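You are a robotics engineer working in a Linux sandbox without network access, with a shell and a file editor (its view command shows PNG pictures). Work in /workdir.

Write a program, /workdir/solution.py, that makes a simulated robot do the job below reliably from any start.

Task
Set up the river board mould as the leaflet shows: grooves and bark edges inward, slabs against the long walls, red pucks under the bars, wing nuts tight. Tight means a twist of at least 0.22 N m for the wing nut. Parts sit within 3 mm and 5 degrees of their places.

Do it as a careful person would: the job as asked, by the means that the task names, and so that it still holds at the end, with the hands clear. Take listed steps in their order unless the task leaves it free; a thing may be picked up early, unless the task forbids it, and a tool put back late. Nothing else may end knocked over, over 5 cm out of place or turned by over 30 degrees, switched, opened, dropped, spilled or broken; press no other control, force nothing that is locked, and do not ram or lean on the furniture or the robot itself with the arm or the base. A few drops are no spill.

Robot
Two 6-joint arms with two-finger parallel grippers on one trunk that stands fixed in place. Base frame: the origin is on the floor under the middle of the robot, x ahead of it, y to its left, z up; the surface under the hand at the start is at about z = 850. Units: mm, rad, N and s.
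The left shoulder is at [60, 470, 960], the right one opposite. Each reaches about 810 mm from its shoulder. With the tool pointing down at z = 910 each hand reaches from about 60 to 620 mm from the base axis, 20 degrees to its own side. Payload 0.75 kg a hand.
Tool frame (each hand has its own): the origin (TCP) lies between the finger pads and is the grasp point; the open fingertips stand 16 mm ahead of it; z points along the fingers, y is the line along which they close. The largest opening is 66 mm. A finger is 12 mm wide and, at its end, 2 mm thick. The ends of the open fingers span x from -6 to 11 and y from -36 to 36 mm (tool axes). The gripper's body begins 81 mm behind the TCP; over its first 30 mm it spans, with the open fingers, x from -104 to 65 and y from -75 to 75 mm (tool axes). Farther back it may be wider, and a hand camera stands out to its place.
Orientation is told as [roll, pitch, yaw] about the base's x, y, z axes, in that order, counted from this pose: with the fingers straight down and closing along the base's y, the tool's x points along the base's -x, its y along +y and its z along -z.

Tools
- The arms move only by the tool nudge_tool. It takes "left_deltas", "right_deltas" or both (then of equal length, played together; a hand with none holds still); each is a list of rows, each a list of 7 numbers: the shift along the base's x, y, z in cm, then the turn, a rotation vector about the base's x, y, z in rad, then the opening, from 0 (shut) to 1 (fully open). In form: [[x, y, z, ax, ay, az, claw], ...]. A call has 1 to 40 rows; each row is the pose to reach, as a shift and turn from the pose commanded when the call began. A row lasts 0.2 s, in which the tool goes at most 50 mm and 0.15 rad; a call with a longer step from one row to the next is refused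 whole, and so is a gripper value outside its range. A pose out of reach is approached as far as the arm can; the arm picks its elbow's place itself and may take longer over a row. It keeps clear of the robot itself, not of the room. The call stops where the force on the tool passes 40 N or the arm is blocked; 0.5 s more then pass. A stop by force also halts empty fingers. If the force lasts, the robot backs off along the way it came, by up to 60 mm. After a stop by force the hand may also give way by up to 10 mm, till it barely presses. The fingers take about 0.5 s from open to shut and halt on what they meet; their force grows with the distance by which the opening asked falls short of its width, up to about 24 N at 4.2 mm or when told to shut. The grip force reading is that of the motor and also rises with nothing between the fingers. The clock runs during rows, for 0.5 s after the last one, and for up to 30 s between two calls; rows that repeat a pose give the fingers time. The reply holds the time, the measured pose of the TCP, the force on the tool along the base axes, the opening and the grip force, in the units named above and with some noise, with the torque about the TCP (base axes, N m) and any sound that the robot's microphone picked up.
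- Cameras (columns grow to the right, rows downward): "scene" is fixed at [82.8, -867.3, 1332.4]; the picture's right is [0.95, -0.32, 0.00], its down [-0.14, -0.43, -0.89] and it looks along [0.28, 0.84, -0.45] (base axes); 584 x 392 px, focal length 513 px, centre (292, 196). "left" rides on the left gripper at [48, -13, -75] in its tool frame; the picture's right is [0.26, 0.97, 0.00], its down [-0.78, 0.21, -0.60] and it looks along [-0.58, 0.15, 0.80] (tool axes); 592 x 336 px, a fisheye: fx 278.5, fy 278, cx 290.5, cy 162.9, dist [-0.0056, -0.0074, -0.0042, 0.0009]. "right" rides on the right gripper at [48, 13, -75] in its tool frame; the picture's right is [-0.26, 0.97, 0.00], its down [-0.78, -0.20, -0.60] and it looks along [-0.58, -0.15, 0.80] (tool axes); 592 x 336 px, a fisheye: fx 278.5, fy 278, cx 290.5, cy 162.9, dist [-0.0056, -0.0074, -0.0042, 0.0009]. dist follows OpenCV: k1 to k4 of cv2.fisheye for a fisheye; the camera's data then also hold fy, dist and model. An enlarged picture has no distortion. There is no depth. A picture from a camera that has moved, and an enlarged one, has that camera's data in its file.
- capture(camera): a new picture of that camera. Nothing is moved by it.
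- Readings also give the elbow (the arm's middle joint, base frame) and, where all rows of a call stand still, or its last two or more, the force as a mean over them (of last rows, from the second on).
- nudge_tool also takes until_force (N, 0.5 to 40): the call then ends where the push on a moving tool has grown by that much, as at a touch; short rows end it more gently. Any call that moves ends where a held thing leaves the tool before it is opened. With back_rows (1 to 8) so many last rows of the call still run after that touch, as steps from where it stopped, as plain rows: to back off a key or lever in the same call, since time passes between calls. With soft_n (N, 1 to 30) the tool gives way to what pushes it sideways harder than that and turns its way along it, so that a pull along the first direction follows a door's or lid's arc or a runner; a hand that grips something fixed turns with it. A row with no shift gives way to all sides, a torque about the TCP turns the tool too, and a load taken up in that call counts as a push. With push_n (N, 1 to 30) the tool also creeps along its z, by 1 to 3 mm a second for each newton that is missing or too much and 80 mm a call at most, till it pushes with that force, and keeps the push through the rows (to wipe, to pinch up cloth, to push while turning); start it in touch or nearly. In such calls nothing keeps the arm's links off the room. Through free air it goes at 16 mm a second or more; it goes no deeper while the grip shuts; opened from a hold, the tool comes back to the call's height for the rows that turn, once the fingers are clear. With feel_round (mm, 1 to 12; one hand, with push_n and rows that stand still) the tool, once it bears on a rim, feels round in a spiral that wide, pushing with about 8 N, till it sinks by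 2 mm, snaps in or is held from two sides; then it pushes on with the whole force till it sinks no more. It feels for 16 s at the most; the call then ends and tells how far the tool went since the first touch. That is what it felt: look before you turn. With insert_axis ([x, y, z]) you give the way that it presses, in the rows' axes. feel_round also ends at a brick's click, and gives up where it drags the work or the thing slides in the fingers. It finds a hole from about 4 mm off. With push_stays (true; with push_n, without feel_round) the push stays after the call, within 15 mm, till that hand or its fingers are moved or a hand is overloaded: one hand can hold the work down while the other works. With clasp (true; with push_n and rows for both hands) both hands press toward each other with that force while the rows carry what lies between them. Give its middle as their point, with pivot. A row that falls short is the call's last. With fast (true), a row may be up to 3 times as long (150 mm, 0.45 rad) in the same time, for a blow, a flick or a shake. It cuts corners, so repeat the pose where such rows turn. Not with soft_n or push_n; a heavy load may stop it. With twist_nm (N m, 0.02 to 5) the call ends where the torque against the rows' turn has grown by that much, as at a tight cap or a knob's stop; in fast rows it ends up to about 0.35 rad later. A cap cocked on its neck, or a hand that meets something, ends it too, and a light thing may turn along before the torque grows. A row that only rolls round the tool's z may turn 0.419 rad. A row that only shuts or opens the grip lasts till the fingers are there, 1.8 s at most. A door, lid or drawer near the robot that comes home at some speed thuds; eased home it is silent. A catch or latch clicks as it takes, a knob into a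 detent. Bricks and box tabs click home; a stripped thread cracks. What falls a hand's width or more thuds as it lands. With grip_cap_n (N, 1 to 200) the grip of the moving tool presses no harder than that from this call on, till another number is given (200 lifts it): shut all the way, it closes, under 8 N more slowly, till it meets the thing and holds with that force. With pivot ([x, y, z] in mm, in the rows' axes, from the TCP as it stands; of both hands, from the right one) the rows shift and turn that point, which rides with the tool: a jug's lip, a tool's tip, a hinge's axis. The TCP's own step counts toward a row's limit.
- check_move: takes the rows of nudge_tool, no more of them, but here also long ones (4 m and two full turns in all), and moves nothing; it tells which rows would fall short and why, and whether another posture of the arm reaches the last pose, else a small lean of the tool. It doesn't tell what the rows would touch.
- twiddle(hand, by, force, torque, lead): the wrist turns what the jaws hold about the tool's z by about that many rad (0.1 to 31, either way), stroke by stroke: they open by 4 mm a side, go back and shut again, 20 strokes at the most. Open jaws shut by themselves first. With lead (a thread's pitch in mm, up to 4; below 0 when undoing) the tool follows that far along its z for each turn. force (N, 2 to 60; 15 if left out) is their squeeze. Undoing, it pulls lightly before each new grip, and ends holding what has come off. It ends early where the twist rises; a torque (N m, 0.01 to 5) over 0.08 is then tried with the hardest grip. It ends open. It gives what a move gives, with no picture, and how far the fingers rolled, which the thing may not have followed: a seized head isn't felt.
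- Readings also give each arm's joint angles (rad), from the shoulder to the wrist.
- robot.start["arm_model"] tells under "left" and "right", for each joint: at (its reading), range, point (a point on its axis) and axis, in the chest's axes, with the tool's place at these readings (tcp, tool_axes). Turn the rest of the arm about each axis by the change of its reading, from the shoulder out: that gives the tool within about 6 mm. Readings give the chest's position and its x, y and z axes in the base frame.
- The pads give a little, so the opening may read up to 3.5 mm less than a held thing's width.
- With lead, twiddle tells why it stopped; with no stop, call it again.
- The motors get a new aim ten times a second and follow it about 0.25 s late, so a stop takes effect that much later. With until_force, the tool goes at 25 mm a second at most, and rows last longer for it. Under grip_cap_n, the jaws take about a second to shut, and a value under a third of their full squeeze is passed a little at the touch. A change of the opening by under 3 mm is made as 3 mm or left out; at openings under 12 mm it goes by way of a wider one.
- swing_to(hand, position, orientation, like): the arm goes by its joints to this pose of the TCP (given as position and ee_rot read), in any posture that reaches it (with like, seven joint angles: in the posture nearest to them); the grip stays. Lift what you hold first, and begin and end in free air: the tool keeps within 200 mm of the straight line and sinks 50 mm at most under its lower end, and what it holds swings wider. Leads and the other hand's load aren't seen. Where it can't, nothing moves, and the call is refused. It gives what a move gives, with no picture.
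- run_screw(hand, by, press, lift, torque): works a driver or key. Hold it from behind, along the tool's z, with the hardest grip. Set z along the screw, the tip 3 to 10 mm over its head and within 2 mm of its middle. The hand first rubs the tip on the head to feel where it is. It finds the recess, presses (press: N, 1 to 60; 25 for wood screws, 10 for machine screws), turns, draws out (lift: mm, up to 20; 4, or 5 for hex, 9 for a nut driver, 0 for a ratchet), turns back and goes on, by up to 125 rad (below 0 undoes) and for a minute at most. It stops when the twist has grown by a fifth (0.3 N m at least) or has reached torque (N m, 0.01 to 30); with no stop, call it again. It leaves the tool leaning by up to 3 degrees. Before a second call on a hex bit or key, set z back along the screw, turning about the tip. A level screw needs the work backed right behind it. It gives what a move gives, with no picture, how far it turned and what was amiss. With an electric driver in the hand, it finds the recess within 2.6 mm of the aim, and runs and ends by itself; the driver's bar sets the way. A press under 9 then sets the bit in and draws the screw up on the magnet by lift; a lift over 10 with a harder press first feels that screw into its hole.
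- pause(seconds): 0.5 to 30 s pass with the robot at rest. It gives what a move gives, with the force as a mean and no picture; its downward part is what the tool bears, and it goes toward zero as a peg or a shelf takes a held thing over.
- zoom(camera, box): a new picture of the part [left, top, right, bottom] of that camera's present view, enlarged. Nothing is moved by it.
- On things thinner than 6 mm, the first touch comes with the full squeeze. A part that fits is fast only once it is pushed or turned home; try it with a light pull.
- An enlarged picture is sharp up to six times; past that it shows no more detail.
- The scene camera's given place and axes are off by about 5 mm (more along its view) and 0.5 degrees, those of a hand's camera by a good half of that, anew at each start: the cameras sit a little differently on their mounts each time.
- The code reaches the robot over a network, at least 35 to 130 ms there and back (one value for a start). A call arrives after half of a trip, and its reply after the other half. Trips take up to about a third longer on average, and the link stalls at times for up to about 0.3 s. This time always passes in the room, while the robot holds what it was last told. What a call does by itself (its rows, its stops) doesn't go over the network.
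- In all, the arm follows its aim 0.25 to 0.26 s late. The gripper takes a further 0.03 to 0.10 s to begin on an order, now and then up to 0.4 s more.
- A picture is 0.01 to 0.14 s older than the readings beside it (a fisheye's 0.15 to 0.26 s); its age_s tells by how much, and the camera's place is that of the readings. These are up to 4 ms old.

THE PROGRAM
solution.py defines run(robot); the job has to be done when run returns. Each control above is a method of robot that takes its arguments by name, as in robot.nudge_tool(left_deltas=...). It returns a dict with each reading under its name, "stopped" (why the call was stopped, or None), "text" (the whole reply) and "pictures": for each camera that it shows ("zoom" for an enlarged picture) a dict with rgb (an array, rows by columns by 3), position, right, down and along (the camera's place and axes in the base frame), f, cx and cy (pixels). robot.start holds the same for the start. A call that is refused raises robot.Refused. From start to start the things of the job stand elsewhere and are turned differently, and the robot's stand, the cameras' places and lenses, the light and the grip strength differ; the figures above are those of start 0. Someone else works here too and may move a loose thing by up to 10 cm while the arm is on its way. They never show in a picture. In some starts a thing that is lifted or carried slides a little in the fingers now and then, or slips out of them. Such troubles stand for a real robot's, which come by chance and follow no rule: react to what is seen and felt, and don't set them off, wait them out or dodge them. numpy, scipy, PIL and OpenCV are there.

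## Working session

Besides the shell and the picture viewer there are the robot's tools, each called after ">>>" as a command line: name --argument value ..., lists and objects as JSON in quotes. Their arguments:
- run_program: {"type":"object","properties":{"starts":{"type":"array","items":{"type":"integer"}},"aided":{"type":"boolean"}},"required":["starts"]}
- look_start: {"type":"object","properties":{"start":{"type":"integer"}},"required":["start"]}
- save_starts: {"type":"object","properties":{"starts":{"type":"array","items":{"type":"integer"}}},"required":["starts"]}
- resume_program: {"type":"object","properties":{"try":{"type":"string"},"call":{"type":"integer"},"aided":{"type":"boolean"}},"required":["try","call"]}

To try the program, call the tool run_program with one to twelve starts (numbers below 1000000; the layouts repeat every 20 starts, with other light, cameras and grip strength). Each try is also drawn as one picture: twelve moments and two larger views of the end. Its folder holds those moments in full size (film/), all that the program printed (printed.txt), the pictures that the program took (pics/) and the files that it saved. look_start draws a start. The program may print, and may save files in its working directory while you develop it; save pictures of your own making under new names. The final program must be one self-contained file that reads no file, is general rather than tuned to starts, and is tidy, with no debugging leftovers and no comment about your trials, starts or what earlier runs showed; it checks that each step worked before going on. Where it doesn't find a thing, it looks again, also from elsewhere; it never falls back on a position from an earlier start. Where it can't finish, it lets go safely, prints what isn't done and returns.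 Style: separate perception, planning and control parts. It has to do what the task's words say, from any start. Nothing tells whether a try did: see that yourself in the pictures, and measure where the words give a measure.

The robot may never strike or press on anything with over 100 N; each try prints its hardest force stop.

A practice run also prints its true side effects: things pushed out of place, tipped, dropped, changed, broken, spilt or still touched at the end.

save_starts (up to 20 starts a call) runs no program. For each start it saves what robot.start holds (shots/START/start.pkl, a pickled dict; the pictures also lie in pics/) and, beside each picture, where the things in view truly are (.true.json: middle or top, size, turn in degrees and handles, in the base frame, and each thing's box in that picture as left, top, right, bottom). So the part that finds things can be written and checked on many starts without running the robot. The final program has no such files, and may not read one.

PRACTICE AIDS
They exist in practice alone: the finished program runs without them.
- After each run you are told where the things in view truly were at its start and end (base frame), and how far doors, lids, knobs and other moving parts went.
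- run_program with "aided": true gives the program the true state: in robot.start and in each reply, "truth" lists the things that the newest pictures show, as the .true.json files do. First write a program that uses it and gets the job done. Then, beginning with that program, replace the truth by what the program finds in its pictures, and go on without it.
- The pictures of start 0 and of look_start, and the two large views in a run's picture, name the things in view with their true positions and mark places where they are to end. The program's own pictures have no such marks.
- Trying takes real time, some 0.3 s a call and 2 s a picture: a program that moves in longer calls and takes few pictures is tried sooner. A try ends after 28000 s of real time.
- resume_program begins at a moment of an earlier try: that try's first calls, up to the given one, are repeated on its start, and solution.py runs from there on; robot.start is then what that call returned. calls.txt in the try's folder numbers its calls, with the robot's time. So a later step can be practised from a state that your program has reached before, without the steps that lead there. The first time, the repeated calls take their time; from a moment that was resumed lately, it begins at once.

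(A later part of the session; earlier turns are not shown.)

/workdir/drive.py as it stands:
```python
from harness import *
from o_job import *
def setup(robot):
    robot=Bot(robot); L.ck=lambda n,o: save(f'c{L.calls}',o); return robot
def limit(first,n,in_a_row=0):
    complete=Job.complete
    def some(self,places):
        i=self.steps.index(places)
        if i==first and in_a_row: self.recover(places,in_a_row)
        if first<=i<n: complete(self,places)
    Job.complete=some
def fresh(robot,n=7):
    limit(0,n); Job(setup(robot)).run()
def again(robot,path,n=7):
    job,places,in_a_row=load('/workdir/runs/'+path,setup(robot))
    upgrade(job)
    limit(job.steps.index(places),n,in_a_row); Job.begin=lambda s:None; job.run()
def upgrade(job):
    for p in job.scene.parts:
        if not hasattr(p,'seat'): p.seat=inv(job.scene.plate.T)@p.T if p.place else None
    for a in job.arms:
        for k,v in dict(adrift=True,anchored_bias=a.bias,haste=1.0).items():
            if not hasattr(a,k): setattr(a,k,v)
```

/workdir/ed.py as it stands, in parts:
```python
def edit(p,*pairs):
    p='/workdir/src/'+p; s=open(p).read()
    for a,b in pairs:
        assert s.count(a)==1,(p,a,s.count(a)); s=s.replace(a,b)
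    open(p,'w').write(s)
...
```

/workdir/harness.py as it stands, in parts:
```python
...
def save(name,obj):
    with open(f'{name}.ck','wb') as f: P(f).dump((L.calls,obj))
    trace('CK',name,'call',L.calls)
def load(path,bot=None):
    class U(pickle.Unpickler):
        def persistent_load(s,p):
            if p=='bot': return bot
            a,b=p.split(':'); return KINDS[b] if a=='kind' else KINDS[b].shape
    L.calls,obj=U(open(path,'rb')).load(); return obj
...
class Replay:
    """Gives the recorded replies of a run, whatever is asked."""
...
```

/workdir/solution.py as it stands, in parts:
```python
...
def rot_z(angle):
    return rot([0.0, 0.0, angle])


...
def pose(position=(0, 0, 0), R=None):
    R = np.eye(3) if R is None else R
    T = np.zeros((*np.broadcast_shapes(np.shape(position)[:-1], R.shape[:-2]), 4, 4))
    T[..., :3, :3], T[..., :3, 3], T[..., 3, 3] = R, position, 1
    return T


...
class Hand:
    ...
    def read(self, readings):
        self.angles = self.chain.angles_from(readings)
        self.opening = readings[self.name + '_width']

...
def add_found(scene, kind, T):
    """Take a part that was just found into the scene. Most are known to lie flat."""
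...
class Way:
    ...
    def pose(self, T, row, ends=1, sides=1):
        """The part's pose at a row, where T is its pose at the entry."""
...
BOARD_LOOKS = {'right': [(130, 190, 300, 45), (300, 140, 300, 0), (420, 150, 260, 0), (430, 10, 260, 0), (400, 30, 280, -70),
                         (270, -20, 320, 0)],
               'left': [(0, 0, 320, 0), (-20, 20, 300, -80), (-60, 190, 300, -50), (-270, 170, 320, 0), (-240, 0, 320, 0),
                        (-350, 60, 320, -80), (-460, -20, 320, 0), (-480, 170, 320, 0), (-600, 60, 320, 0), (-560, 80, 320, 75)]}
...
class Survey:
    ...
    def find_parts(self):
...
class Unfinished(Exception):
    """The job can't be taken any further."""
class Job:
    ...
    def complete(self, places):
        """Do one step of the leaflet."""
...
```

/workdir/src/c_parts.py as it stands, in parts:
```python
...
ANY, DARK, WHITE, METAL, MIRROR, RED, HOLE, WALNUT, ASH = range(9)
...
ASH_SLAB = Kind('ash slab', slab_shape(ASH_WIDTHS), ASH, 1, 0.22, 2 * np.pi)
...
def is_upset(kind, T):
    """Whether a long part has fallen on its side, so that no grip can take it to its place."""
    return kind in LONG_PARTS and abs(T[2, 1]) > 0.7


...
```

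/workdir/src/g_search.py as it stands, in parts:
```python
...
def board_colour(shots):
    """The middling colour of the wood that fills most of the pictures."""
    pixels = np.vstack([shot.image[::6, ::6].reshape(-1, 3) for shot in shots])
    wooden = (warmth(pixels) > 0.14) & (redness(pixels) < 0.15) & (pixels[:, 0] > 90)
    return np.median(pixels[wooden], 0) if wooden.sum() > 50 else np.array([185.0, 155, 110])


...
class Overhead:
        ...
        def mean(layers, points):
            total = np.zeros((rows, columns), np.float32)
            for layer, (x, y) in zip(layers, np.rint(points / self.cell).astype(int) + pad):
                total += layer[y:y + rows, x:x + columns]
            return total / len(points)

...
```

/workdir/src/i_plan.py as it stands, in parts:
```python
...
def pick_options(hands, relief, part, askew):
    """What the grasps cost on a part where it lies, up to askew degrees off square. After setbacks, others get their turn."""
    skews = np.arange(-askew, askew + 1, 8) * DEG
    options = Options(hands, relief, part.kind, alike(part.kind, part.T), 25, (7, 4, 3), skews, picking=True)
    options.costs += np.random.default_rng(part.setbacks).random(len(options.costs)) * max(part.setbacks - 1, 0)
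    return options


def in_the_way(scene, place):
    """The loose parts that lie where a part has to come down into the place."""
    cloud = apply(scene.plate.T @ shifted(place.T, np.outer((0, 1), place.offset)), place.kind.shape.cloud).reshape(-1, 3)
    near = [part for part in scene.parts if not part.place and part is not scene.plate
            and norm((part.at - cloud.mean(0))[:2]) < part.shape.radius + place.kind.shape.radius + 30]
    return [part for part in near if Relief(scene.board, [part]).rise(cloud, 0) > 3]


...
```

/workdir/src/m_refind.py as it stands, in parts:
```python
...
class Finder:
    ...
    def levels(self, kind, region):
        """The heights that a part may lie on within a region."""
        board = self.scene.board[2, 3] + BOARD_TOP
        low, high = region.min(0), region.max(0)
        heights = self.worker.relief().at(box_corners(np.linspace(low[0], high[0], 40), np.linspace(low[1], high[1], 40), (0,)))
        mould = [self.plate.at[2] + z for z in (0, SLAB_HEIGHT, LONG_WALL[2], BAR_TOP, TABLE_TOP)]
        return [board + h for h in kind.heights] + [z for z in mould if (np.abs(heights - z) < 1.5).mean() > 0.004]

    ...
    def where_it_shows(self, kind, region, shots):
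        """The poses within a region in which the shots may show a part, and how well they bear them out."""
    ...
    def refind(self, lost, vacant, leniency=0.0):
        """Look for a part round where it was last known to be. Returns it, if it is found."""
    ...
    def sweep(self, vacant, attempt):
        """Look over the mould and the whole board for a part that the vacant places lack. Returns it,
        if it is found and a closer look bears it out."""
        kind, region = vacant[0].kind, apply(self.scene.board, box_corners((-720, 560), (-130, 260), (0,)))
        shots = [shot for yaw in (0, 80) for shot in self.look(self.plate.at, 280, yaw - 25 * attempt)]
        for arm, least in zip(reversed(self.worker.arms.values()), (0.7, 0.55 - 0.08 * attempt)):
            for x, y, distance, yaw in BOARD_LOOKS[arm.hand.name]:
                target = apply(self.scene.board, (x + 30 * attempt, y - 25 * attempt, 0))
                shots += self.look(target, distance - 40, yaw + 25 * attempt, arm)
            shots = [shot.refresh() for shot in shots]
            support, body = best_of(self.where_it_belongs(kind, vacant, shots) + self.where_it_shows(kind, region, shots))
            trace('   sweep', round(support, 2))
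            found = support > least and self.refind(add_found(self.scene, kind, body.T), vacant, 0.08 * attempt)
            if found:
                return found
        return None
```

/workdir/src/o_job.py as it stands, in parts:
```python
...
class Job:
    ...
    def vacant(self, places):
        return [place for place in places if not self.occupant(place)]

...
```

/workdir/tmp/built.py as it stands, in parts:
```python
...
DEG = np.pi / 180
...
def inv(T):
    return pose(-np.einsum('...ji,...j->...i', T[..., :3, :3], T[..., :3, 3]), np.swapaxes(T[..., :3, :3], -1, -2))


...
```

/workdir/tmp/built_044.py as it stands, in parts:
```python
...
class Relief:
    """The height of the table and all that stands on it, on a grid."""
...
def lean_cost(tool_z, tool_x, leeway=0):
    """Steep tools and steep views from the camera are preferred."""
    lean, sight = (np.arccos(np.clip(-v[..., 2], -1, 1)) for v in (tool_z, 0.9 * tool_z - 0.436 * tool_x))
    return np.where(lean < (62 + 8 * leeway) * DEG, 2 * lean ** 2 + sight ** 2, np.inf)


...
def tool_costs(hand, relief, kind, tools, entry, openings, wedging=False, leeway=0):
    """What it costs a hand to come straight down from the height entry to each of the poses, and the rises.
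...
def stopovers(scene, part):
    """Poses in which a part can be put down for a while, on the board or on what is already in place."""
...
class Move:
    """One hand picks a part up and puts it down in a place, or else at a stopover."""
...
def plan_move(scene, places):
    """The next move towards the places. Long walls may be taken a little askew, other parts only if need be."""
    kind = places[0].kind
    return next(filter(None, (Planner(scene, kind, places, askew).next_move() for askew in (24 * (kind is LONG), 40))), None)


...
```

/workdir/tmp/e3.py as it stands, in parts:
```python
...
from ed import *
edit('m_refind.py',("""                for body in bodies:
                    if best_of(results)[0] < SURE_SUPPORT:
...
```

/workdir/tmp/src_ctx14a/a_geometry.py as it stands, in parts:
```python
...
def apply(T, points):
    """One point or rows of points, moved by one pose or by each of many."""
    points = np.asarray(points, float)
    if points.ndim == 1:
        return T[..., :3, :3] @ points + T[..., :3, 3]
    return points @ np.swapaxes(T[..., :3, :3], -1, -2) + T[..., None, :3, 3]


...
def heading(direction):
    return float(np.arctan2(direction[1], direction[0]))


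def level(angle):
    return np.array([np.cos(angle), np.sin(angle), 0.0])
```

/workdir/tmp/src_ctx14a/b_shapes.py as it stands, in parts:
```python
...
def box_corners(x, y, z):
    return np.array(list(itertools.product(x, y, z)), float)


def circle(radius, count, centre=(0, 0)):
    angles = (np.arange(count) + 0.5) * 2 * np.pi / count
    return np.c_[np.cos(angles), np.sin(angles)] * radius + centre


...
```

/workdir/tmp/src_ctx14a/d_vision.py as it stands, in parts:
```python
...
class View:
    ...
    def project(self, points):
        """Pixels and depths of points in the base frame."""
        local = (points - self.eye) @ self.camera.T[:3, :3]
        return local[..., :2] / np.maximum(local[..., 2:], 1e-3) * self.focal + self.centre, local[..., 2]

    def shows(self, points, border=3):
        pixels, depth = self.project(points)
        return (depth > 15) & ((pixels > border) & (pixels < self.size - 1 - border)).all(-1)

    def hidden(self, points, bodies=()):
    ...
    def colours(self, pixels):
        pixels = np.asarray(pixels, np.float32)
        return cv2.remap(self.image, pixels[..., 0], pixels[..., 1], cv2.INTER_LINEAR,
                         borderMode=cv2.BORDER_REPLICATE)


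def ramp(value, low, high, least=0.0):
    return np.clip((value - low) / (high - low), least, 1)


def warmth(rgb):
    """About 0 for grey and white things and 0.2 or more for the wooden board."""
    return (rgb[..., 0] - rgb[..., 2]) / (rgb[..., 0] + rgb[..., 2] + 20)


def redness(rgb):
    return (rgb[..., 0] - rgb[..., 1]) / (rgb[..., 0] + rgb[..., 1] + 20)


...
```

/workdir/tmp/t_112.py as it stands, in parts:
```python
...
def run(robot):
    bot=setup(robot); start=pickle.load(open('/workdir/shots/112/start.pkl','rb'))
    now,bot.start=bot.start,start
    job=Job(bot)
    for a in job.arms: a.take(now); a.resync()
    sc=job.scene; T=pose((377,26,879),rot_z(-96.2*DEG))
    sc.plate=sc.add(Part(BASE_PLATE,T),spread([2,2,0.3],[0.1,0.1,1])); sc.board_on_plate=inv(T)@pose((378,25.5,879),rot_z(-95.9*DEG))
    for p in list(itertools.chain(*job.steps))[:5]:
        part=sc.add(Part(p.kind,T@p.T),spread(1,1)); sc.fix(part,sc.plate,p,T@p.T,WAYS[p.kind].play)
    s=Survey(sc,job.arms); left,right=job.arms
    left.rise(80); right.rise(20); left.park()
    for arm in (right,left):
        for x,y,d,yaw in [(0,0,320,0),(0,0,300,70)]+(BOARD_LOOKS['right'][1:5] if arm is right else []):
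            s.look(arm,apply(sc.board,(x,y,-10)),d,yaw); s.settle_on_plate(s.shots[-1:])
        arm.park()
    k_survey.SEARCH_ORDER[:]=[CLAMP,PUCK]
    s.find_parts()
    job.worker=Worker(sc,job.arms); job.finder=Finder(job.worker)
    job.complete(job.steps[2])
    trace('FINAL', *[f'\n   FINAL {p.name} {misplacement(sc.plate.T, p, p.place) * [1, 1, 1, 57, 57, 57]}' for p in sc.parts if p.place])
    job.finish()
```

```bash
cd /workdir; cat replay.py; cat > tmp/o049.py <<'EOF'
import sys; sys.path.insert(0,'/workdir')
from drive import *
import m_refind
os.makedirs('/workdir/tmp/w/snap',exist_ok=True); os.chdir('/workdir/tmp/w')
bot=Replay('049_start112'); L.out=open(os.devnull,'w'); L.snap=lambda *a,**k:None; L.rec=lambda a:None; L.ck=lambda *a:None; L.t0=time.time()
job,places,n=load('/workdir/runs/049_start112/c23.ck',bot)
calls=[]
def grab(self,kind,region,shots):
    calls.append((region,shots))
    if len(calls)==2:
        save('/workdir/tmp/sweep049',(job,region,shots)); raise SystemExit
    return []
Finder.where_it_shows=grab
job.finder.sweep(job.vacant(places),0)
EOF
python3 tmp/o049.py; ls -la tmp/sweep049.ck; sed -n 1,95p src/g_search.py
```

```text
"""replay(run, ck, last) re-runs the job offline from a checkpoint with the recorded replies."""
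import sys; sys.path.insert(0,'/workdir')
from drive import *
def replay(run,ck,last,log=False,snaps=False):
    bot=Replay(run,last); job,places,in_a_row=load(f'/workdir/runs/{run}/c{ck}.ck',bot); upgrade(job)
    os.makedirs('/workdir/tmp/w/snap',exist_ok=True); os.chdir('/workdir/tmp/w')
    L.out=sys.stdout if log else open(os.devnull,'w'); L.ck=lambda *a:None; L.rec=lambda a:None; L.snap=snap if snaps else (lambda *a,**k:None); L.t0=time.time()
    try:
        if in_a_row: job.recover(places,in_a_row)
        for p in job.steps[job.steps.index(places):]: job.complete(p)
    except Replay.End as e: print('END',e)
    return job
def harvest(run,ck,last,first=0):
    """Save the state before each observe call, to /workdir/tmp/obs/RUN_CALL.ck"""
    os.makedirs('/workdir/tmp/obs',exist_ok=True); old=Worker.observe
    def observe(self,*a,**k):
        if L.calls+1>=first: save(f'/workdir/tmp/obs/{run}_{L.calls+1}',(self,a,k))
        return old(self,*a,**k)
    Worker.observe=observe
    try: return replay(run,ck,last)
    finally: Worker.observe=old
def reobserve(run,call,bot=None,log=True):
    os.makedirs('/workdir/tmp/w/snap',exist_ok=True); os.chdir('/workdir/tmp/w')
    L.out=sys.stdout if log else open(os.devnull,'w'); L.snap=snap; L.t0=time.time()
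    w,a,k=load(f'/workdir/tmp/obs/{run}_{call}.ck',bot or Replay(run))
    return w,a,w.observe(*a,**k)
-rw-r--r-- 1 agent agent 31757023 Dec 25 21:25 tmp/sweep049.ck
from f_scene import *
# ======================================================================================
# Perception 3: finding parts without knowing where they lie
# ======================================================================================


def board_colour(shots):
    """The middling colour of the wood that fills most of the pictures."""
    pixels = np.vstack([shot.image[::6, ::6].reshape(-1, 3) for shot in shots])
    wooden = (warmth(pixels) > 0.14) & (redness(pixels) < 0.15) & (pixels[:, 0] > 90)
    return np.median(pixels[wooden], 0) if wooden.sum() > 50 else np.array([185.0, 155, 110])


def colour_match(look, rgb, wood):
    """How well colours suit a material, from 0 to 1, in light that gives the board the colour wood."""
    warm, red, bright = warmth(rgb) - warmth(wood), redness(rgb) - redness(wood), rgb.mean(-1) / wood.mean()
    grey = ramp(-warm, 0.06, 0.13)
    return {DARK: grey * ramp(-bright, -0.8, -0.6),
            WHITE: grey * ramp(bright, 0.6, 0.9),
            METAL: grey * ramp(bright, 0.2, 0.35),
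            MIRROR: np.maximum(grey, ramp(-bright, -0.75, -0.55) * ramp(-red, -0.1, -0.05)) * ramp(bright, 0.12, 0.25),
            RED: ramp(red, 0.18, 0.3),
            WALNUT: ramp(-bright, -0.8, -0.65) * ramp(red, 0.01, 0.06) * ramp(-red, -0.3, -0.2),
            ASH: ramp(bright, 0.7, 0.9) * (1 - grey)}[look]


class Overhead:
    """Shots redrawn as seen from straight above at one height: their edges and how well their colour suits a look."""

    DIRECTIONS = 12

    def __init__(self, shots, z, region, margin, cell, look, covers=()):
        self.low, self.cell, self.z = region[:, :2].min(0) - margin, cell, z
        xs, ys = np.meshgrid(*(np.arange(a, b, cell) for a, b in zip(self.low, region.max(0)[:2] + margin)))
        outline = cv2.convexHull(np.rint((region[:, :2] - self.low) / cell).astype(np.int32))
        self.within = cv2.fillConvexPoly(np.zeros(xs.shape, np.float32), outline, 1)
        points = np.dstack([xs, ys, np.full(xs.shape, z)])
        self.seen, sums = np.zeros(xs.shape), np.zeros((*xs.shape, 3))
        for shot in shots:
            seen = shot.shows(points)
            if not seen.any():
                continue
            sparse = points[::3, ::3]
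            hidden = shot.hidden(sparse.reshape(-1, 3), covers).reshape(sparse.shape[:2]).astype(np.uint8)
            seen &= cv2.dilate(hidden, np.ones((3, 3))).repeat(3, 0).repeat(3, 1)[:len(xs), :xs.shape[1]] == 0
            rgb = shot.colours(shot.project(points)[0])
            dx, dy = (cv2.Sobel(np.sqrt(rgb + 10), -1, *order, scale=1 / 4) for order in ((1, 0), (0, 1)))
            energy = (dx * dx + dy * dy).sum(-1) + 0.6
            weight = seen * ((shot.eye[2] - z) / np.linalg.norm(points - shot.eye, axis=-1)) ** 6
            sums += weight[..., None] * np.dstack([(dx * dx - dy * dy).sum(-1) / energy, 2 * (dx * dy).sum(-1) / energy,
                                                   colour_match(look, rgb, board_colour([shot]))])
            self.seen += weight
        means = (sums / (self.seen[..., None] + 0.01)).astype(np.float32)
        unseen = (0.01 / (self.seen + 0.01)).astype(np.float32)
        doubled = 2 * np.pi * np.arange(self.DIRECTIONS) / self.DIRECTIONS
        self.edges = [np.maximum(means[..., 0] * np.cos(a) + means[..., 1] * np.sin(a), 0).astype(np.float32) + 0.25 * unseen
                      for a in doubled]
        self.colour = means[..., 2] + 0.4 * unseen

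    def soften(self, tolerance):
        """Let edges count that lie up to tolerance beside their place."""
        size = 2 * round(tolerance / self.cell) + 1
        self.edges = [cv2.blur(cv2.dilate(layer, np.ones((size, size))), (size, size)) for layer in self.edges]
        return self

    def spots(self, most, apart):
        """Places of the right colour with edges in all directions."""
        def blurred(layer):
            return cv2.GaussianBlur(layer.astype(np.float32) * (self.seen > 0.02), (0, 0), 7 / self.cell)

        score = np.min([blurred(layer) for layer in self.edges], 0) * (0.1 + blurred(self.colour)) * self.within
        found = []
        for _ in range(most):
            y, x = np.unravel_index(score.argmax(), score.shape)
            found.append(np.array([*(self.low + np.array([x, y]) * self.cell), self.z]))
            cv2.circle(score, (int(x), int(y)), round(apart / self.cell), 0, -1)
        return found

    def sweep(self, templates, most, apart):
        """The best places of templates. Each is a pose at x = y = 0, the points and normals of its
        outline, and points inside. Returns scores and poses, with the best first."""
        pad = int(max(np.abs(t[1]).max() for t in templates) / self.cell) + 2
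        *edges, colour = (np.pad(layer, pad) for layer in (*self.edges, self.colour))
        rows, columns = self.colour.shape

        def mean(layers, points):
            total = np.zeros((rows, columns), np.float32)
            for layer, (x, y) in zip(layers, np.rint(points / self.cell).astype(int) + pad):
                total += layer[y:y + rows, x:x + columns]
            return total / len(points)

        best, which = np.zeros((rows, columns), np.float32), np.zeros((rows, columns), int)
        for index, (_, outline, normals, inside) in enumerate(templates):
            bins = np.rint(np.arctan2(normals[:, 1], normals[:, 0]) / np.pi * self.DIRECTIONS).astype(int)
            score = mean([edges[b % self.DIRECTIONS] for b in bins], outline) * mean(itertools.repeat(colour), inside)
```

```bash
cd /workdir; grep -n "^BOARD" src/c_parts.py; cat > tmp/o049b.py <<'EOF'
import sys; sys.path.insert(0,'/workdir')
from drive import *
os.chdir('/workdir/tmp/w'); L.out=sys.stdout; L.t0=time.time(); L.snap=snap
job,region,shots=load('/workdir/tmp/sweep049.ck',Replay('049_start112'))
F=job.finder; sc=job.scene
print(apply(inv(sc.board),np.array([460,262,890.])), F.levels(ASH_SLAB,region))
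for reg in (np.c_[circle(135,16,(420,200)),np.zeros(16)],apply(sc.board, box_corners((-720, 560), (-105, 230), (0,)))):
    t=time.time()
    res=F.where_it_shows(ASH_SLAB,reg,shots)
    print([(round(s,2),apply(b.T,ASH_SLAB.shape.centre).round(),round(heading(b.T[:3,0])/DEG)) for s,b in sorted(res,key=lambda r:-r[0])[:4]],time.time()-t)
EOF
python3 tmp/o049b.py | cut -c1-250
```

```text
10:BOARD = ((-490.0, 490.0), (-110.0, 240.0))
[-242.8    58.35   10.9 ] [np.float64(862.0671307648292), np.float64(879.0667515796843), np.float64(904.0667515796843), np.float64(919.0667515796843), np.float64(850.0667515796843)]
[61 0s 4r]    seek ash slab   0.35 0.34 [422. 234. 917.] 0 0
[61 0s 4r]    seek ash slab   0.37 0.33 [418. 217. 932.] 171 0
[61 0s 4r]    seek ash slab   0.41 0.29 [425. 232. 892.] 159 0
[61 0s 4r]    seek ash slab   0.38 0.28 [447. 224. 892.] 159 0
[61 0s 4r]    seek ash slab   0.36 0.27 [461. 218. 892.] 159 0
[61 0s 4r]    seek ash slab   0.35 0.26 [424. 229. 875.] 160 0
[61 0s 4r]    seek ash slab   0.39 0.23 [438. 224. 932.] -17 0
[61 0s 4r]    seek ash slab   0.37 0.17 [433. 204. 932.] 166 0
[61 0s 12r]    seek ash slab * 0.32 0.89 [459. 263. 890.] 159 92
[61 0s 12r]    seek ash slab   0.32 0.84 [460. 263. 890.] -21 89
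[61 0s 12r]    seek ash slab * 0.49 0.46 [289. 230. 947.] 85 100
[61 0s 12r]    seek ash slab   0.49 0.42 [289. 230. 948.] -96 81
[61 0s 12r]    seek ash slab   0.46 0.43 [286. 205. 947.] 84 100
[61 0s 12r]    seek ash slab   0.46 0.42 [286. 205. 947.] -96 81
[61 0s 12r]    seek ash slab   0.38 0.33 [427. 248. 875.] 159 85
[61 0s 12r]    seek ash slab   0.38 0.32 [435. 245. 885.] 159 86
[61 0s 12r]    seek ash slab   0.38 0.31 [435. 245. 884.] -21 94
[61 0s 12r]    seek ash slab   0.4 0.31 [450. 239. 885.] 158 86
[61 0s 12r]    seek ash slab   0.53 0.26 [291. 225. 931.] -97 88
[61 0s 12r]    seek ash slab   0.4 0.3 [449. 239. 885.] -21 94
[61 0s 12r]    seek ash slab   0.53 0.24 [292. 225. 930.] 83 90
[61 0s 12r]    seek ash slab   0.4 0.27 [427. 219. 946.] 2 86
[61 0s 12r]    seek ash slab   0.4 0.27 [427. 218. 947.] -179 94
[61 0s 12r]    seek ash slab   0.38 0.25 [427. 249. 875.] -21 92
[61 0s 12r]    seek ash slab   0.35 0.23 [433. 226. 910.] -22 93
[61 0s 12r]    seek ash slab   0.35 0.22 [433. 228. 908.] 158 85
[(0.9, array([459., 263., 890.]), 159), (0.9, array([459., 263., 890.]), 159), (0.83, array([460., 263., 890.]), -22), (0.47, array([289., 230., 947.]), 85)] 12.402460098266602
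[61 0s 27r]    seek ash slab   0.49 0.31 [326. 382. 863.] -96 0
[61 0s 27r]    seek ash slab   0.45 0.32 [ 270. -301.  892.] -90 0
[61 0s 27r]    seek ash slab   0.45 0.28 [329. 379. 875.] -96 0
[61 0s 27r]    seek ash slab   0.48 0.24 [ 256. -310.  863.] -90 0
[61 0s 27r]    seek ash slab   0.46 0.22 [ 270. -280.  892.] -90 0
[61 0s 72r]    seek ash slab * 0.52 0.58 [ 386. -173.  906.] 174 90
[61 0s 72r]    seek ash slab   0.52 0.56 [ 386. -173.  907.] -6 90
[61 0s 72r]    seek ash slab   0.45 0.48 [ 373. -171.  879.] 174 91
[61 0s 72r]    seek ash slab   0.45 0.47 [ 373. -171.  879.] -6 89
[61 0s 72r]    seek ash slab * 0.57 0.38 [ 377. -488.  883.] 3 80
[61 0s 72r]    seek ash slab   0.6 0.35 [ 381. -484.  890.] 2 80
[61 0s 72r]    seek ash slab   0.59 0.36 [ 475. -481.  891.] -178 102
[61 0s 72r]    seek ash slab   0.59 0.35 [ 475. -481.  891.] 3 78
[61 0s 72r]    seek ash slab   0.6 0.34 [ 380. -484.  890.] -178 100
[61 0s 72r]    seek ash slab   0.46 0.38 [ 260. -298.  877.] -95 90
[61 0s 72r]    seek ash slab   0.46 0.38 [ 262. -297.  877.] 85 92
[61 0s 72r]    seek ash slab   0.47 0.37 [ 268. -273.  889.] -92 94
[61 0s 72r]    seek ash slab   0.57 0.32 [ 488. -486.  881.] 1 80
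[61 0s 72r]    seek ash slab   0.57 0.32 [ 375. -488.  883.] -178 99
[61 0s 72r]    seek ash slab   0.57 0.31 [ 516. -485.  882.] 0 79
[61 0s 72r]    seek ash slab   0.59 0.3 [ 408. -483.  891.] 3 80
[61 0s 72r]    seek ash slab   0.66 0.28 [303. 349. 947.] 83 98
[61 0s 72r]    seek ash slab   0.59 0.29 [ 408. -483.  891.] -177 100
[61 0s 72r]    seek ash slab   0.57 0.29 [ 515. -486.  879.] -179 101
[61 0s 72r]    seek ash slab   0.57 0.28 [ 489. -485.  877.] -176 93
[61 0s 72r]    seek ash slab   0.47 0.3 [ 266. -273.  889.] 88 85
[61 0s 72r]    seek ash slab   0.66 0.22 [301. 349. 946.] -96 76
[61 0s 72r]    seek ash slab   0.44 0.26 [ 264. -292.  891.] -91 85
[61 0s 72r]    seek ash slab   0.44 0.25 [ 264. -292.  889.] 88 83
[(0.54, array([ 386., -173.,  906.]), 174), (0.39, array([ 385., -170.,  899.]), 175), (0.36, array([ 385., -168.,  899.]), -6), (0.31, array([ 377., -488.,  883.]), 3)] 60.04460072517395
```

```bash
cd /workdir; grep -n "def warmth" -A4 src/*.py; grep -n "def redness" -A4 src/*.py; grep -n "def ramp" -A3 src/*.py; grep -n "DARK" src/*.py | cut -c1-170; cat > tmp/o049c.py <<'EOF'
import sys; sys.path.insert(0,'/workdir')
from drive import *
os.chdir('/workdir/tmp/w'); L.out=sys.stdout; L.t0=time.time(); L.snap=snap
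job,region,shots=load('/workdir/tmp/sweep049.ck',Replay('049_start112'))
sc=job.scene
c=np.array([459,263,915.]); d=level(159*DEG)
pts={'bark':c+np.linspace(-110,110,40)[:,None]*d,'plate':apply(sc.plate.T,np.c_[np.linspace(-120,120,40),np.full(40,30),np.zeros(40)]),
 'wbark':apply(sc.plate.T,np.c_[np.linspace(-120,120,40),np.full(40,-22),np.full(40,15)])}
for s in shots:
    wood=board_colour([s])
    for k,p in pts.items():
        ok=s.shows(p)&~s.hidden(p)
        if ok.sum()>15:
            rgb=s.colours(s.project(p[ok][None])[0])[0]
            print(k,np.median(rgb,0).round(),'warm',np.percentile(warmth(rgb)-warmth(wood),[10,50,90]).round(2),'red',np.percentile(redness(rgb)-redness(wood),[10,50,90]).round(2),'br',np.percentile(rgb.mean(-1)/wood.mean(),[10,50,90]).round(2))
cv2.imwrite('/workdir/tmp/a.png',np.hstack([cv2.resize(s.image[...,::-1],(480,480*s.image.shape[0]//s.image.shape[1])) for s in shots[-7:-4]]))
EOF
python3 tmp/o049c.py | cut -c1-250
```

```text
src/d_vision.py:68:def warmth(rgb):
src/d_vision.py-69-    """About 0 for grey and white things and 0.2 or more for the wooden board."""
src/d_vision.py-70-    return (rgb[..., 0] - rgb[..., 2]) / (rgb[..., 0] + rgb[..., 2] + 20)
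src/d_vision.py-71-
src/d_vision.py-72-
src/d_vision.py:73:def redness(rgb):
src/d_vision.py-74-    return (rgb[..., 0] - rgb[..., 1]) / (rgb[..., 0] + rgb[..., 1] + 20)
src/d_vision.py-75-
src/d_vision.py-76-
src/d_vision.py-77-def plausibility(looks, outline, inside, outside):
src/d_vision.py:64:def ramp(value, low, high, least=0.0):
src/d_vision.py-65-    return np.clip((value - low) / (high - low), least, 1)
src/d_vision.py-66-
src/d_vision.py-67-
src/c_parts.py:7:ANY, DARK, WHITE, METAL, MIRROR, RED, HOLE, WALNUT, ASH = range(9)
src/c_parts.py:32:    shape.prism(rectangle(length, width), -height, -inset, DARK, uprights=False)
src/c_parts.py:122:BASE_PLATE = Kind('plate', plate_shape(), DARK, 1, 0, np.pi)
src/c_parts.py:160:        shape.line(tip[0], tip[1], inner, EZ, DARK)
src/c_parts.py:161:        shape.line(tip[1], root[1], inner, unit([-45, 0, 16.1]), DARK)
src/c_parts.py:162:        shape.line(tip[2], root[2], unit([45, 0, 8.9]), outer, DARK)
src/d_vision.py:82:    rules = {DARK: np.where(outline, rise(-contrast, -0.1, 0.3), 0.15) * grey,
src/g_search.py:18:    return {DARK: grey * ramp(-bright, -0.8, -0.6),
src/g_search.py:180:        look, tall = (DARK, 0.85 * width) if kind in SLABS and R is ON_SIDE else (kind.look, width)
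src/g_search.py:248:    return Overhead(shots, height, rectangle(400, 440) + [420, 0], 170, 5, DARK).soften(8).sweep(templates, 1, 60)[0]
plate [67. 66. 68.] warm [-0.22 -0.22 -0.21] red [-0.07 -0.07 -0.07] br [0.43 0.48 0.51]
wbark [109.  81.  66.] warm [-0.21  0.01  0.04] red [-0.07  0.05  0.07] br [0.4  0.61 0.68]
bark [107.  90.  66.] warm [-0.11 -0.02 -0.  ] red [-0.02 -0.    0.01] br [0.29 0.58 0.87]
plate [75. 74. 74.] warm [-0.22 -0.22 -0.21] red [-0.07 -0.07 -0.07] br [0.44 0.49 0.51]
wbark [45. 43. 42.] warm [-0.21 -0.2  -0.05] red [-0.07 -0.07  0.02] br [0.22 0.28 0.42]
plate [77. 76. 77.] warm [-0.22 -0.22 -0.21] red [-0.08 -0.07 -0.06] br [0.46 0.5  0.53]
plate [67. 67. 68.] warm [-0.23 -0.22 -0.21] red [-0.07 -0.07 -0.07] br [0.43 0.49 0.53]
wbark [95. 71. 65.] warm [-0.22 -0.    0.03] red [-0.07  0.05  0.07] br [0.4  0.54 0.67]
plate [70. 69. 70.] warm [-0.23 -0.22 -0.21] red [-0.08 -0.08 -0.07] br [0.53 0.57 0.62]
wbark [41. 40. 40.] warm [-0.21 -0.21 -0.04] red [-0.08 -0.07  0.03] br [0.18 0.33 0.62]
plate [89. 87. 88.] warm [-0.23 -0.22 -0.22] red [-0.08 -0.07 -0.07] br [0.58 0.6  0.63]
bark [72. 62. 57.] warm [-0.13 -0.11 -0.09] red [-0.02 -0.01 -0.  ] br [0.34 0.37 0.4 ]
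bark [70. 60. 54.] warm [-0.13 -0.11 -0.11] red [-0.02 -0.01 -0.01] br [0.34 0.4  0.43]
plate [82. 80. 81.] warm [-0.22 -0.21 -0.21] red [-0.07 -0.07 -0.06] br [0.5  0.53 0.56]
wbark [38. 37. 36.] warm [-0.22 -0.21 -0.17] red [-0.07 -0.07 -0.04] br [0.22 0.24 0.25]
bark [63. 54. 48.] warm [-0.12 -0.1  -0.08] red [-0.02 -0.01  0.  ] br [0.34 0.35 0.38]
bark [66. 58. 51.] warm [-0.11 -0.11 -0.09] red [-0.02 -0.02 -0.01] br [0.33 0.35 0.38][ WARN:0@1.096] global loadsave.cpp:1063 imwrite_ Unsupported depth image for selected encoder is fallbacked to CV_8U.
```

View /workdir/tmp/a.png

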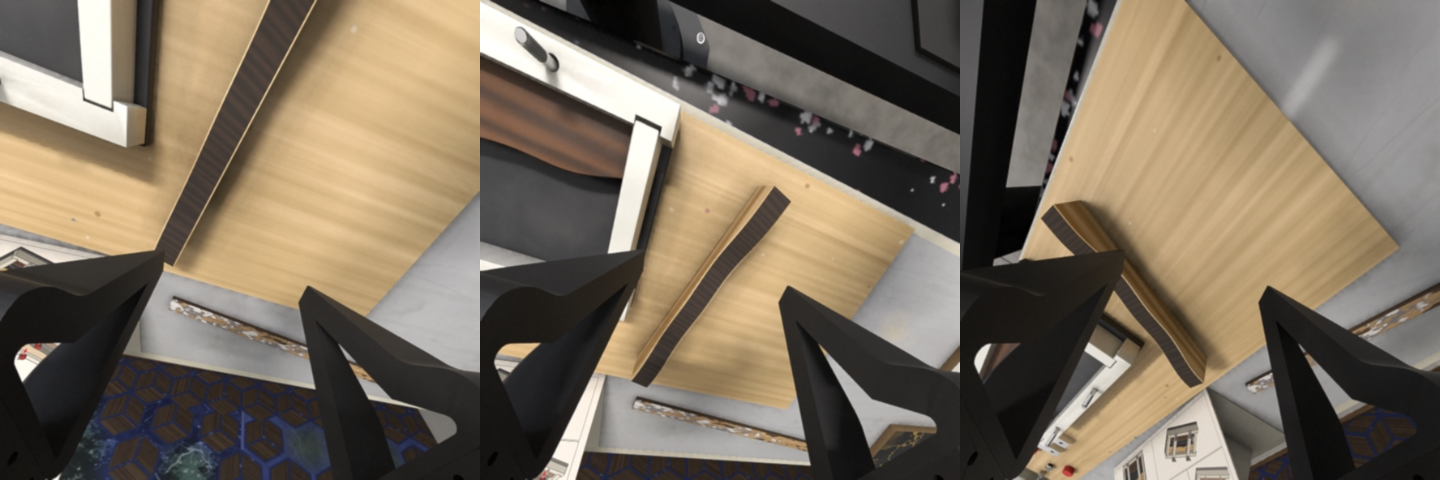

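```bash
cd /workdir; python3 - <<'EOF'
from ed import *
edit('c_parts.py',("ANY, DARK, WHITE, METAL, MIRROR, RED, HOLE, WALNUT, ASH = range(9)","ANY, DARK, WHITE, METAL, MIRROR, RED, HOLE, WALNUT, ASH, BARK = range(10)"))
edit('g_search.py',("            ASH: ramp(bright, 0.7, 0.9) * (1 - grey)}[look]","            ASH: ramp(bright, 0.7, 0.9) * (1 - grey),\n            BARK: ramp(-bright, -0.75, -0.55) * ramp(red, -0.06, -0.03)}[look]"),
("look, tall = (DARK, 0.85 * width)","look, tall = (BARK, 0.85 * width)"))
edit('m_refind.py',("box_corners((-720, 560), (-130, 260), (0,))","box_corners((-720, 560), (-112, 260), (0,))"))
EOF
sed -i 's/(-105, 230)/(-112, 260)/' tmp/o049b.py; python3 tmp/o049b.py | grep -v " 0$" | cut -c1-250 | grep "\*\|^\[("; sed -n 77,95p src/d_vision.py
```

```text
[61 0s 9r]    seek ash slab * 0.64 0.9 [459. 263. 890.] 159 92
[(0.9, array([459., 263., 890.]), 159), (0.89, array([459., 263., 890.]), 159), (0.83, array([460., 263., 890.]), -22)] 9.01058316230774
[61 0s 53r]    seek ash slab * 0.63 0.81 [459. 264. 890.] -21 90
[61 0s 53r]    seek ash slab * 0.51 0.58 [ 386. -173.  907.] -6 90
[(0.9, array([459., 263., 890.]), 159), (0.85, array([459., 264., 890.]), -21), (0.82, array([460., 263., 890.]), -22), (0.55, array([ 386., -173.,  907.]), -6)] 44.27682328224182
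def plausibility(looks, outline, inside, outside):
    """How well the colours on the two sides of each candidate edge suit the material."""
    rise = functools.partial(ramp, least=0.15)
    contrast = np.log((inside.mean(-1) + 8) / (outside.mean(-1) + 8))
    grey = rise(-warmth(inside), -0.22, -0.12)
    rules = {DARK: np.where(outline, rise(-contrast, -0.1, 0.3), 0.15) * grey,
             WHITE: grey * rise(inside.mean(-1), 35, 70),
             METAL: np.maximum(grey, 0.5),
             RED: rise(redness(inside), 0.15, 0.3) * np.where(outline, rise(-redness(outside), -0.4, -0.2), 0.4),
             HOLE: grey * rise(contrast, -0.3, 0.1)}
    result = np.ones(inside.shape[:-1])
    for look, value in rules.items():
        result = np.where(looks == look, value, result)
    return result


class Edges:
    """The visible edge samples of some bodies in one view, and the picture's edges near them."""
```

```bash
cd /workdir; python3 - <<'EOF'
from ed import *
edit('m_refind.py',("""            found = support > least and self.refind(add_found(self.scene, kind, body.T), vacant, 0.08 * attempt)
""","""            leniency = 0 if kind.shape.big else 0.08 * attempt
            found = support > least and self.refind(add_found(self.scene, kind, body.T), vacant, leniency)
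"""))
s=open('tmp/t_112.py').read()
s=s.replace("""    job.complete(job.steps[2])
""","""    job.finder.refind(add_found(sc,ASH_SLAB,pose((430,220,862),rot_z(150*DEG))),[])
    import o_job; o_job.MOST_SETBACKS=3; Job.search=lambda s,v: (_ for _ in ()).throw(Unfinished('none'))
    job.complete(job.steps[2])
""").replace("(BOARD_LOOKS['right'][1:5] if arm is right else [])","[]").replace("    s.find_parts()\n","")
open('tmp/t_112.py','w').write(s)
EOF
head -3 runs/049_start112/calls.txt; cp tmp/t_112.py solution.py; python3 -c "import solution"
```

```text
1 0.8 s swing_to
2 4.8 s nudge_tool
3 5.6 s swing_to
```

>>> resume_program --try "044_start112" --call 313

```text
start 112: the program ran to its end; ended at 844 s after 94 calls; force stops 0; side effects: none; picture: runs/050_start112/film.png
truly, at the start (base frame, mm): long mould wall middle [526.0, 10.0, 882.0], turned -96.0 degrees; end wall middle [433.0, 427.0, 882.0], turned -96.0 degrees; clamp bar middle [390.0, -199.0, 870.0], turned -96.0 degrees; long mould wall middle [570.0, -31.0, 882.0], turned -88.0 degrees; end wall middle [508.0, 548.0, 877.0], turned 42.0 degrees; clamp bar middle [384.0, -259.0, 870.0], turned -96.0 degrees; walnut slab middle [455.0, 250.0, 874.0], turned 174.0 degrees; ash slab middle [465.0, 341.0, 874.0], turned 174.0 degrees; pressure puck middle [283.0, -309.0, 869.0], turned -96.0 degrees; wide washer middle [278.0, -361.0, 871.0], turned -96.0 degrees; pressure puck middle [353.0, -316.0, 869.0], turned -96.0 degrees; wide washer middle [347.0, -368.0, 871.0], turned -96.0 degrees; pressure puck middle [422.0, -323.0, 869.0], turned -96.0 degrees; wide washer middle [417.0, -375.0, 871.0], turned -96.0 degrees; pressure puck middle [536.0, -351.0,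 869.0], turned 102.0 degrees; wide washer middle [487.0, -383.0, 871.0], turned -96.0 degrees
truly, at the end (base frame, mm): long mould wall middle [290.0, 35.0, 899.0], turned -96.0 degrees; end wall middle [394.0, 175.0, 899.0], turned 84.0 degrees; clamp bar middle [390.0, -199.0, 870.0], turned -96.0 degrees; long mould wall middle [465.0, 17.0, 899.0], turned 84.0 degrees; end wall middle [361.0, -124.0, 899.0], turned 84.0 degrees; clamp bar middle [384.0, -259.0, 870.0], turned -96.0 degrees; walnut slab middle [329.0, 31.0, 891.0], turned -96.0 degrees; ash slab middle [425.0, 19.0, 891.0], turned 84.0 degrees; pressure puck middle [283.0, -309.0, 869.0], turned -96.0 degrees; wide washer middle [278.0, -361.0, 871.0], turned -96.0 degrees; pressure puck middle [353.0, -316.0, 869.0], turned -96.0 degrees; wide washer middle [347.0, -368.0, 871.0], turned -96.0 degrees; pressure puck middle [422.0, -323.0, 869.0], turned -96.0 degrees; wide washer middle [417.0, -376.0, 871.0], turned -96.0 degrees; pressure puck middle [536.0, -351.0, 869.0], turned 102.0 degrees; wide washer middle [487.0, -383.0, 871.0], turned -96.0 degrees
Setback in step 4: lost sight of the ash slab
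```

```bash
cd /workdir; ./lg runs/050_start112 | grep  "===\|!!!\|STOP\|CRASH\|no plan\|blocked\|SOUND\|FINAL\|found\|refind" | cut -c1-160; cat > solution.py <<'EOF'
import sys; sys.path.insert(0,"/workdir")
from drive import *
def run(robot):
    import o_job; o_job.MOST_SETBACKS=3
    again(robot,'047_start0/c67.ck',1)
EOF
```

```text
[19 694s] refind [0.37, 0.39, 0.42, 0.8, 0.88, 0.91]
[19 694s] found ash [455.05 249.21 885.6] 159.18206294261373 [0.36 0.93 0.]
[19 694s] === move ash left stop 0.5 [-0. 11.3 12.5] lean 10
[36 735s] !!! SETBACK lost sight of the ash 
[42 748s] refind [0.85]
[42 748s] found ash [358.98 357.98 862.05] -64.71377988198867 [0. -0. 1.]
[42 748s] === move ash left place 1.5 [-13.9 -1.25 17.] lean 10
[87 824s] FINAL 
 FINAL LW [0. -0. 0. -0. 0. -0.] 
 FINAL LW [0.05 -0.02 0.01 -0. -0.01 -0.] 
 FINAL EW [0. -0. 0. -0. -0. -0.] 
 FINAL EW [-0.05 0.19 -0. -0. 0.01 0.03] 
 FINAL walnut [-0.53 -0.69 0.14 0.01 -0.05 0.2] 
 FINAL ash [0.97 0.01 0. -0.01 -0. 0.08]
```

>>> resume_program --try "047_start0" --call 67

```text
start 0: the program ran to its end; ended at 249 s after 25 calls; force stops 0; side effects: none; picture: runs/051_start0/film.png
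truly, at the start (base frame, mm): long mould wall middle [527.0, 10.0, 882.0], turned -96.0 degrees; end wall middle [379.0, 487.0, 882.0], turned -62.0 degrees; clamp bar middle [390.0, -199.0, 870.0], turned -96.0 degrees; long mould wall middle [586.0, 4.0, 882.0], turned 84.0 degrees; end wall middle [566.0, 546.0, 876.0], turned -59.0 degrees; clamp bar middle [384.0, -259.0, 870.0], turned -96.0 degrees; walnut slab middle [455.0, 250.0, 874.0], turned 174.0 degrees; ash slab middle [465.0, 341.0, 874.0], turned 174.0 degrees; pressure puck middle [283.0, -309.0, 869.0], turned -96.0 degrees; wide washer middle [278.0, -361.0, 871.0], turned -96.0 degrees; pressure puck middle [353.0, -316.0, 869.0], turned -96.0 degrees; wide washer middle [347.0, -368.0, 871.0], turned -96.0 degrees; pressure puck middle [433.0, -328.0, 869.0], turned 84.0 degrees; wide washer middle [417.0, -375.0, 871.0], turned -96.0 degrees; pressure puck middle [546.0, -366.0, 869.0], turned -24.0 degrees; wide washer middle [487.0, -383.0, 871.0], turned -96.0 degrees
truly, at the end (base frame, mm): long mould wall middle [366.0, -107.0, 891.0], turned -4.0 degrees; end wall middle [379.0, 487.0, 882.0], turned -62.0 degrees; clamp bar middle [390.0, -199.0, 870.0], turned -96.0 degrees; long mould wall middle [586.0, 4.0, 882.0], turned 84.0 degrees; end wall middle [566.0, 546.0, 876.0], turned -59.0 degrees; clamp bar middle [384.0, -259.0, 870.0], turned -96.0 degrees; walnut slab middle [455.0, 250.0, 874.0], turned 174.0 degrees; ash slab middle [465.0, 341.0, 874.0], turned 174.0 degrees; pressure puck middle [283.0, -309.0, 869.0], turned -96.0 degrees; wide washer middle [278.0, -361.0, 871.0], turned -96.0 degrees; pressure puck middle [353.0, -316.0, 869.0], turned -96.0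 degrees; wide washer middle [347.0, -368.0, 871.0], turned -96.0 degrees; pressure puck middle [433.0, -328.0, 869.0], turned 84.0 degrees; wide washer middle [417.0, -375.0, 871.0], turned -96.0 degrees; pressure puck middle [546.0, -366.0, 869.0], turned -24.0 degrees; wide washer middle [487.0, -383.0, 871.0], turned -96.0 degrees
Setback in step 2: lost sight of the long wall
Setback in step 2: lost sight of the long wall
Setback in step 2: lost sight of the long wall
Setback in step 2: lost sight of the long wall
Stopped: the long wall would not go in place
Not done: ash slab not in its place; bar not in its place; end wall not in its place; long wall not in its place; puck not in its place; walnut slab not in its place; washer not in its place; wing nut not in its place.
```

```bash
cd /workdir; cp tmp/built_044.py solution.py; ./lg runs/051_start0 | grep  "===\|!!!\|STOP\|CRASH\|no plan\|blocked\|SOUND\|found\|refind" | cut -c1-160 | head -8; cat > tmp/o051.py <<'EOF'
import sys; sys.path.insert(0,'/workdir')
from drive import *
os.chdir('/workdir/tmp/w'); L.out=sys.stdout; L.t0=time.time(); L.snap=snap
for f in ('047_start0/c67.ck','047_start1/c73.ck'):
    job,places,n=load('/workdir/runs/'+f,Replay(f.split('/')[0]))
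    sc=job.scene; part=[p for p in sc.parts if is_upset(p.kind,p.T)][0]
    print(part.T.round(2), [len(in_the_way(sc,p)) for p in places])
    poses=stopovers(sc,part); print(len(poses), apply(poses, part.shape.corners)[..., 2].min(1)[:5])
    others=Relief(sc.board,[p for p in sc.parts if p is not part])
    for askew in (0,24,40):
        st=pick_options(sc.hands,Relief(sc.board,sc.parts),part,askew); print(askew,np.isfinite(st.costs).sum(),np.sort(st.costs)[:5])
        for choice in np.argsort(st.costs)[:min(np.isfinite(st.costs).sum(), 6)]:
            move=Move(part,sc.hands,st,choice,None,poses,0); tools=poses@move.grasp
            lean=np.arccos(-tools[:,2,2])/DEG
            print('  ',move.hand.name,move.point,move.closing,lean.min().round(),np.isfinite(lean_cost(tools[:,:3,2],tools[:,:3,0],1)).sum(),np.isfinite(tool_costs(move.hand,others,part.kind,tools,15,np.full(len(poses),move.width+5),leeway=1)[0]).sum())
    t=time.time(); m=plan_move(sc,places); print(m and (m.part is part,m.hand.name,m.place,m.cost),time.time()-t)
EOF
python3 tmp/o051.py
```

```text
[67 0s] no plan
[67 0s] !!! SETBACK lost sight of the LW 
[73 180s] refind [0.85]
[73 180s] found LW [581.03 3.55 862.] 83.96444534744074 [0. 0. 1.]
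[73 180s] no plan
[73 180s] !!! SETBACK lost sight of the LW 
[79 202s] refind [0.88, 0.93, 0.94]
[79 202s] found LW [357.83 -126.49 891.21] 175.8531872027903 [0.07 1. -0.]
[[  -1.     -0.      0.07  357.6 ]
 [   0.07    0.      1.   -126.61]
 [  -0.      1.     -0.    891.22]
 [   0.      0.      0.      1.  ]] [1, 1]
42 [878.68 878.68 878.68 878.68 878.68]
0 30 [0.54 0.54 0.55 0.55 0.57]
   right [ 0.  4. 20.] [0. 0. 1.] 66.0 42 0
   right [ 0.  4. 20.] [-0. -0. -1.] 66.0 42 0
   right [ 0.  4. 20.] [-0. -0. -1.] 66.0 42 0
   right [ 0.  4. 20.] [0. 0. 1.] 66.0 42 0
   right [ 0.  4. 20.] [0. 0. 1.] 67.0 42 0
   right [ 0.  4. 20.] [-0. -0. -1.] 67.0 42 0
24 44 [0.54 0.54 0.55 0.55 0.57]
   right [ 0.  4. 20.] [0. 0. 1.] 66.0 42 0
   right [ 0.  4. 20.] [-0. -0. -1.] 66.0 42 0
   right [ 0.  4. 20.] [-0. -0. -1.] 66.0 42 0
   right [ 0.  4. 20.] [0. 0. 1.] 66.0 42 0
   right [ 0.  4. 20.] [0. 0. 1.] 67.0 42 0
   right [ 0.  4. 20.] [-0. -0. -1.] 67.0 42 0
40 44 [0.54 0.54 0.55 0.55 0.57]
   right [ 0.  4. 20.] [0. 0. 1.] 66.0 42 0
   right [ 0.  4. 20.] [-0. -0. -1.] 66.0 42 0
   right [ 0.  4. 20.] [-0. -0. -1.] 66.0 42 0
   right [ 0.  4. 20.] [0. 0. 1.] 66.0 42 0
   right [ 0.  4. 20.] [0. 0. 1.] 67.0 42 0
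   right [ 0.  4. 20.] [-0. -0. -1.] 67.0 42 0
None 3.7828001976013184
[[  0.1   -0.     0.99 347.83]
 [  0.99  -0.    -0.1  133.97]
 [  0.     1.     0.   891.2 ]
 [  0.     0.     0.     1.  ]] [1, 0]
42 [878.69 878.7  878.69 878.69 878.69]
0 21 [0.3  0.54 0.54 0.55 0.55]
   left [-0.  4. 20.] [-0.  0.  1.] 66.0 42 0
   left [-0.  4. 20.] [ 0. -0. -1.] 66.0 42 0
   left [-0.  4. 20.] [-0.  0.  1.] 66.0 42 0
   left [-0.  4. 20.] [-0.  0.  1.] 66.0 42 0
   left [-0.  4. 20.] [ 0. -0. -1.] 66.0 42 0
   left [-0.  4. 20.] [ 0. -0. -1.] 67.0 42 0
24 33 [0.3  0.54 0.54 0.55 0.55]
   left [-0.  4. 20.] [-0.  0.  1.] 66.0 42 0
   left [-0.  4. 20.] [ 0. -0. -1.] 66.0 42 0
   left [-0.  4. 20.] [-0.  0.  1.] 66.0 42 0
   left [-0.  4. 20.] [-0.  0.  1.] 66.0 42 0
   left [-0.  4. 20.] [ 0. -0. -1.] 66.0 42 0
   left [-0.  4. 20.] [ 0. -0. -1.] 67.0 42 0
40 33 [0.3  0.54 0.54 0.55 0.55]
   left [-0.  4. 20.] [-0.  0.  1.] 66.0 42 0
   left [-0.  4. 20.] [ 0. -0. -1.] 66.0 42 0
   left [-0.  4. 20.] [-0.  0.  1.] 66.0 42 0
   left [-0.  4. 20.] [-0.  0.  1.] 66.0 42 0
   left [-0.  4. 20.] [ 0. -0. -1.] 66.0 42 0
   left [-0.  4. 20.] [ 0. -0. -1.] 67.0 42 0
(False, 'left', None, np.float64(22.82863590765846)) 0.8849196434020996
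```

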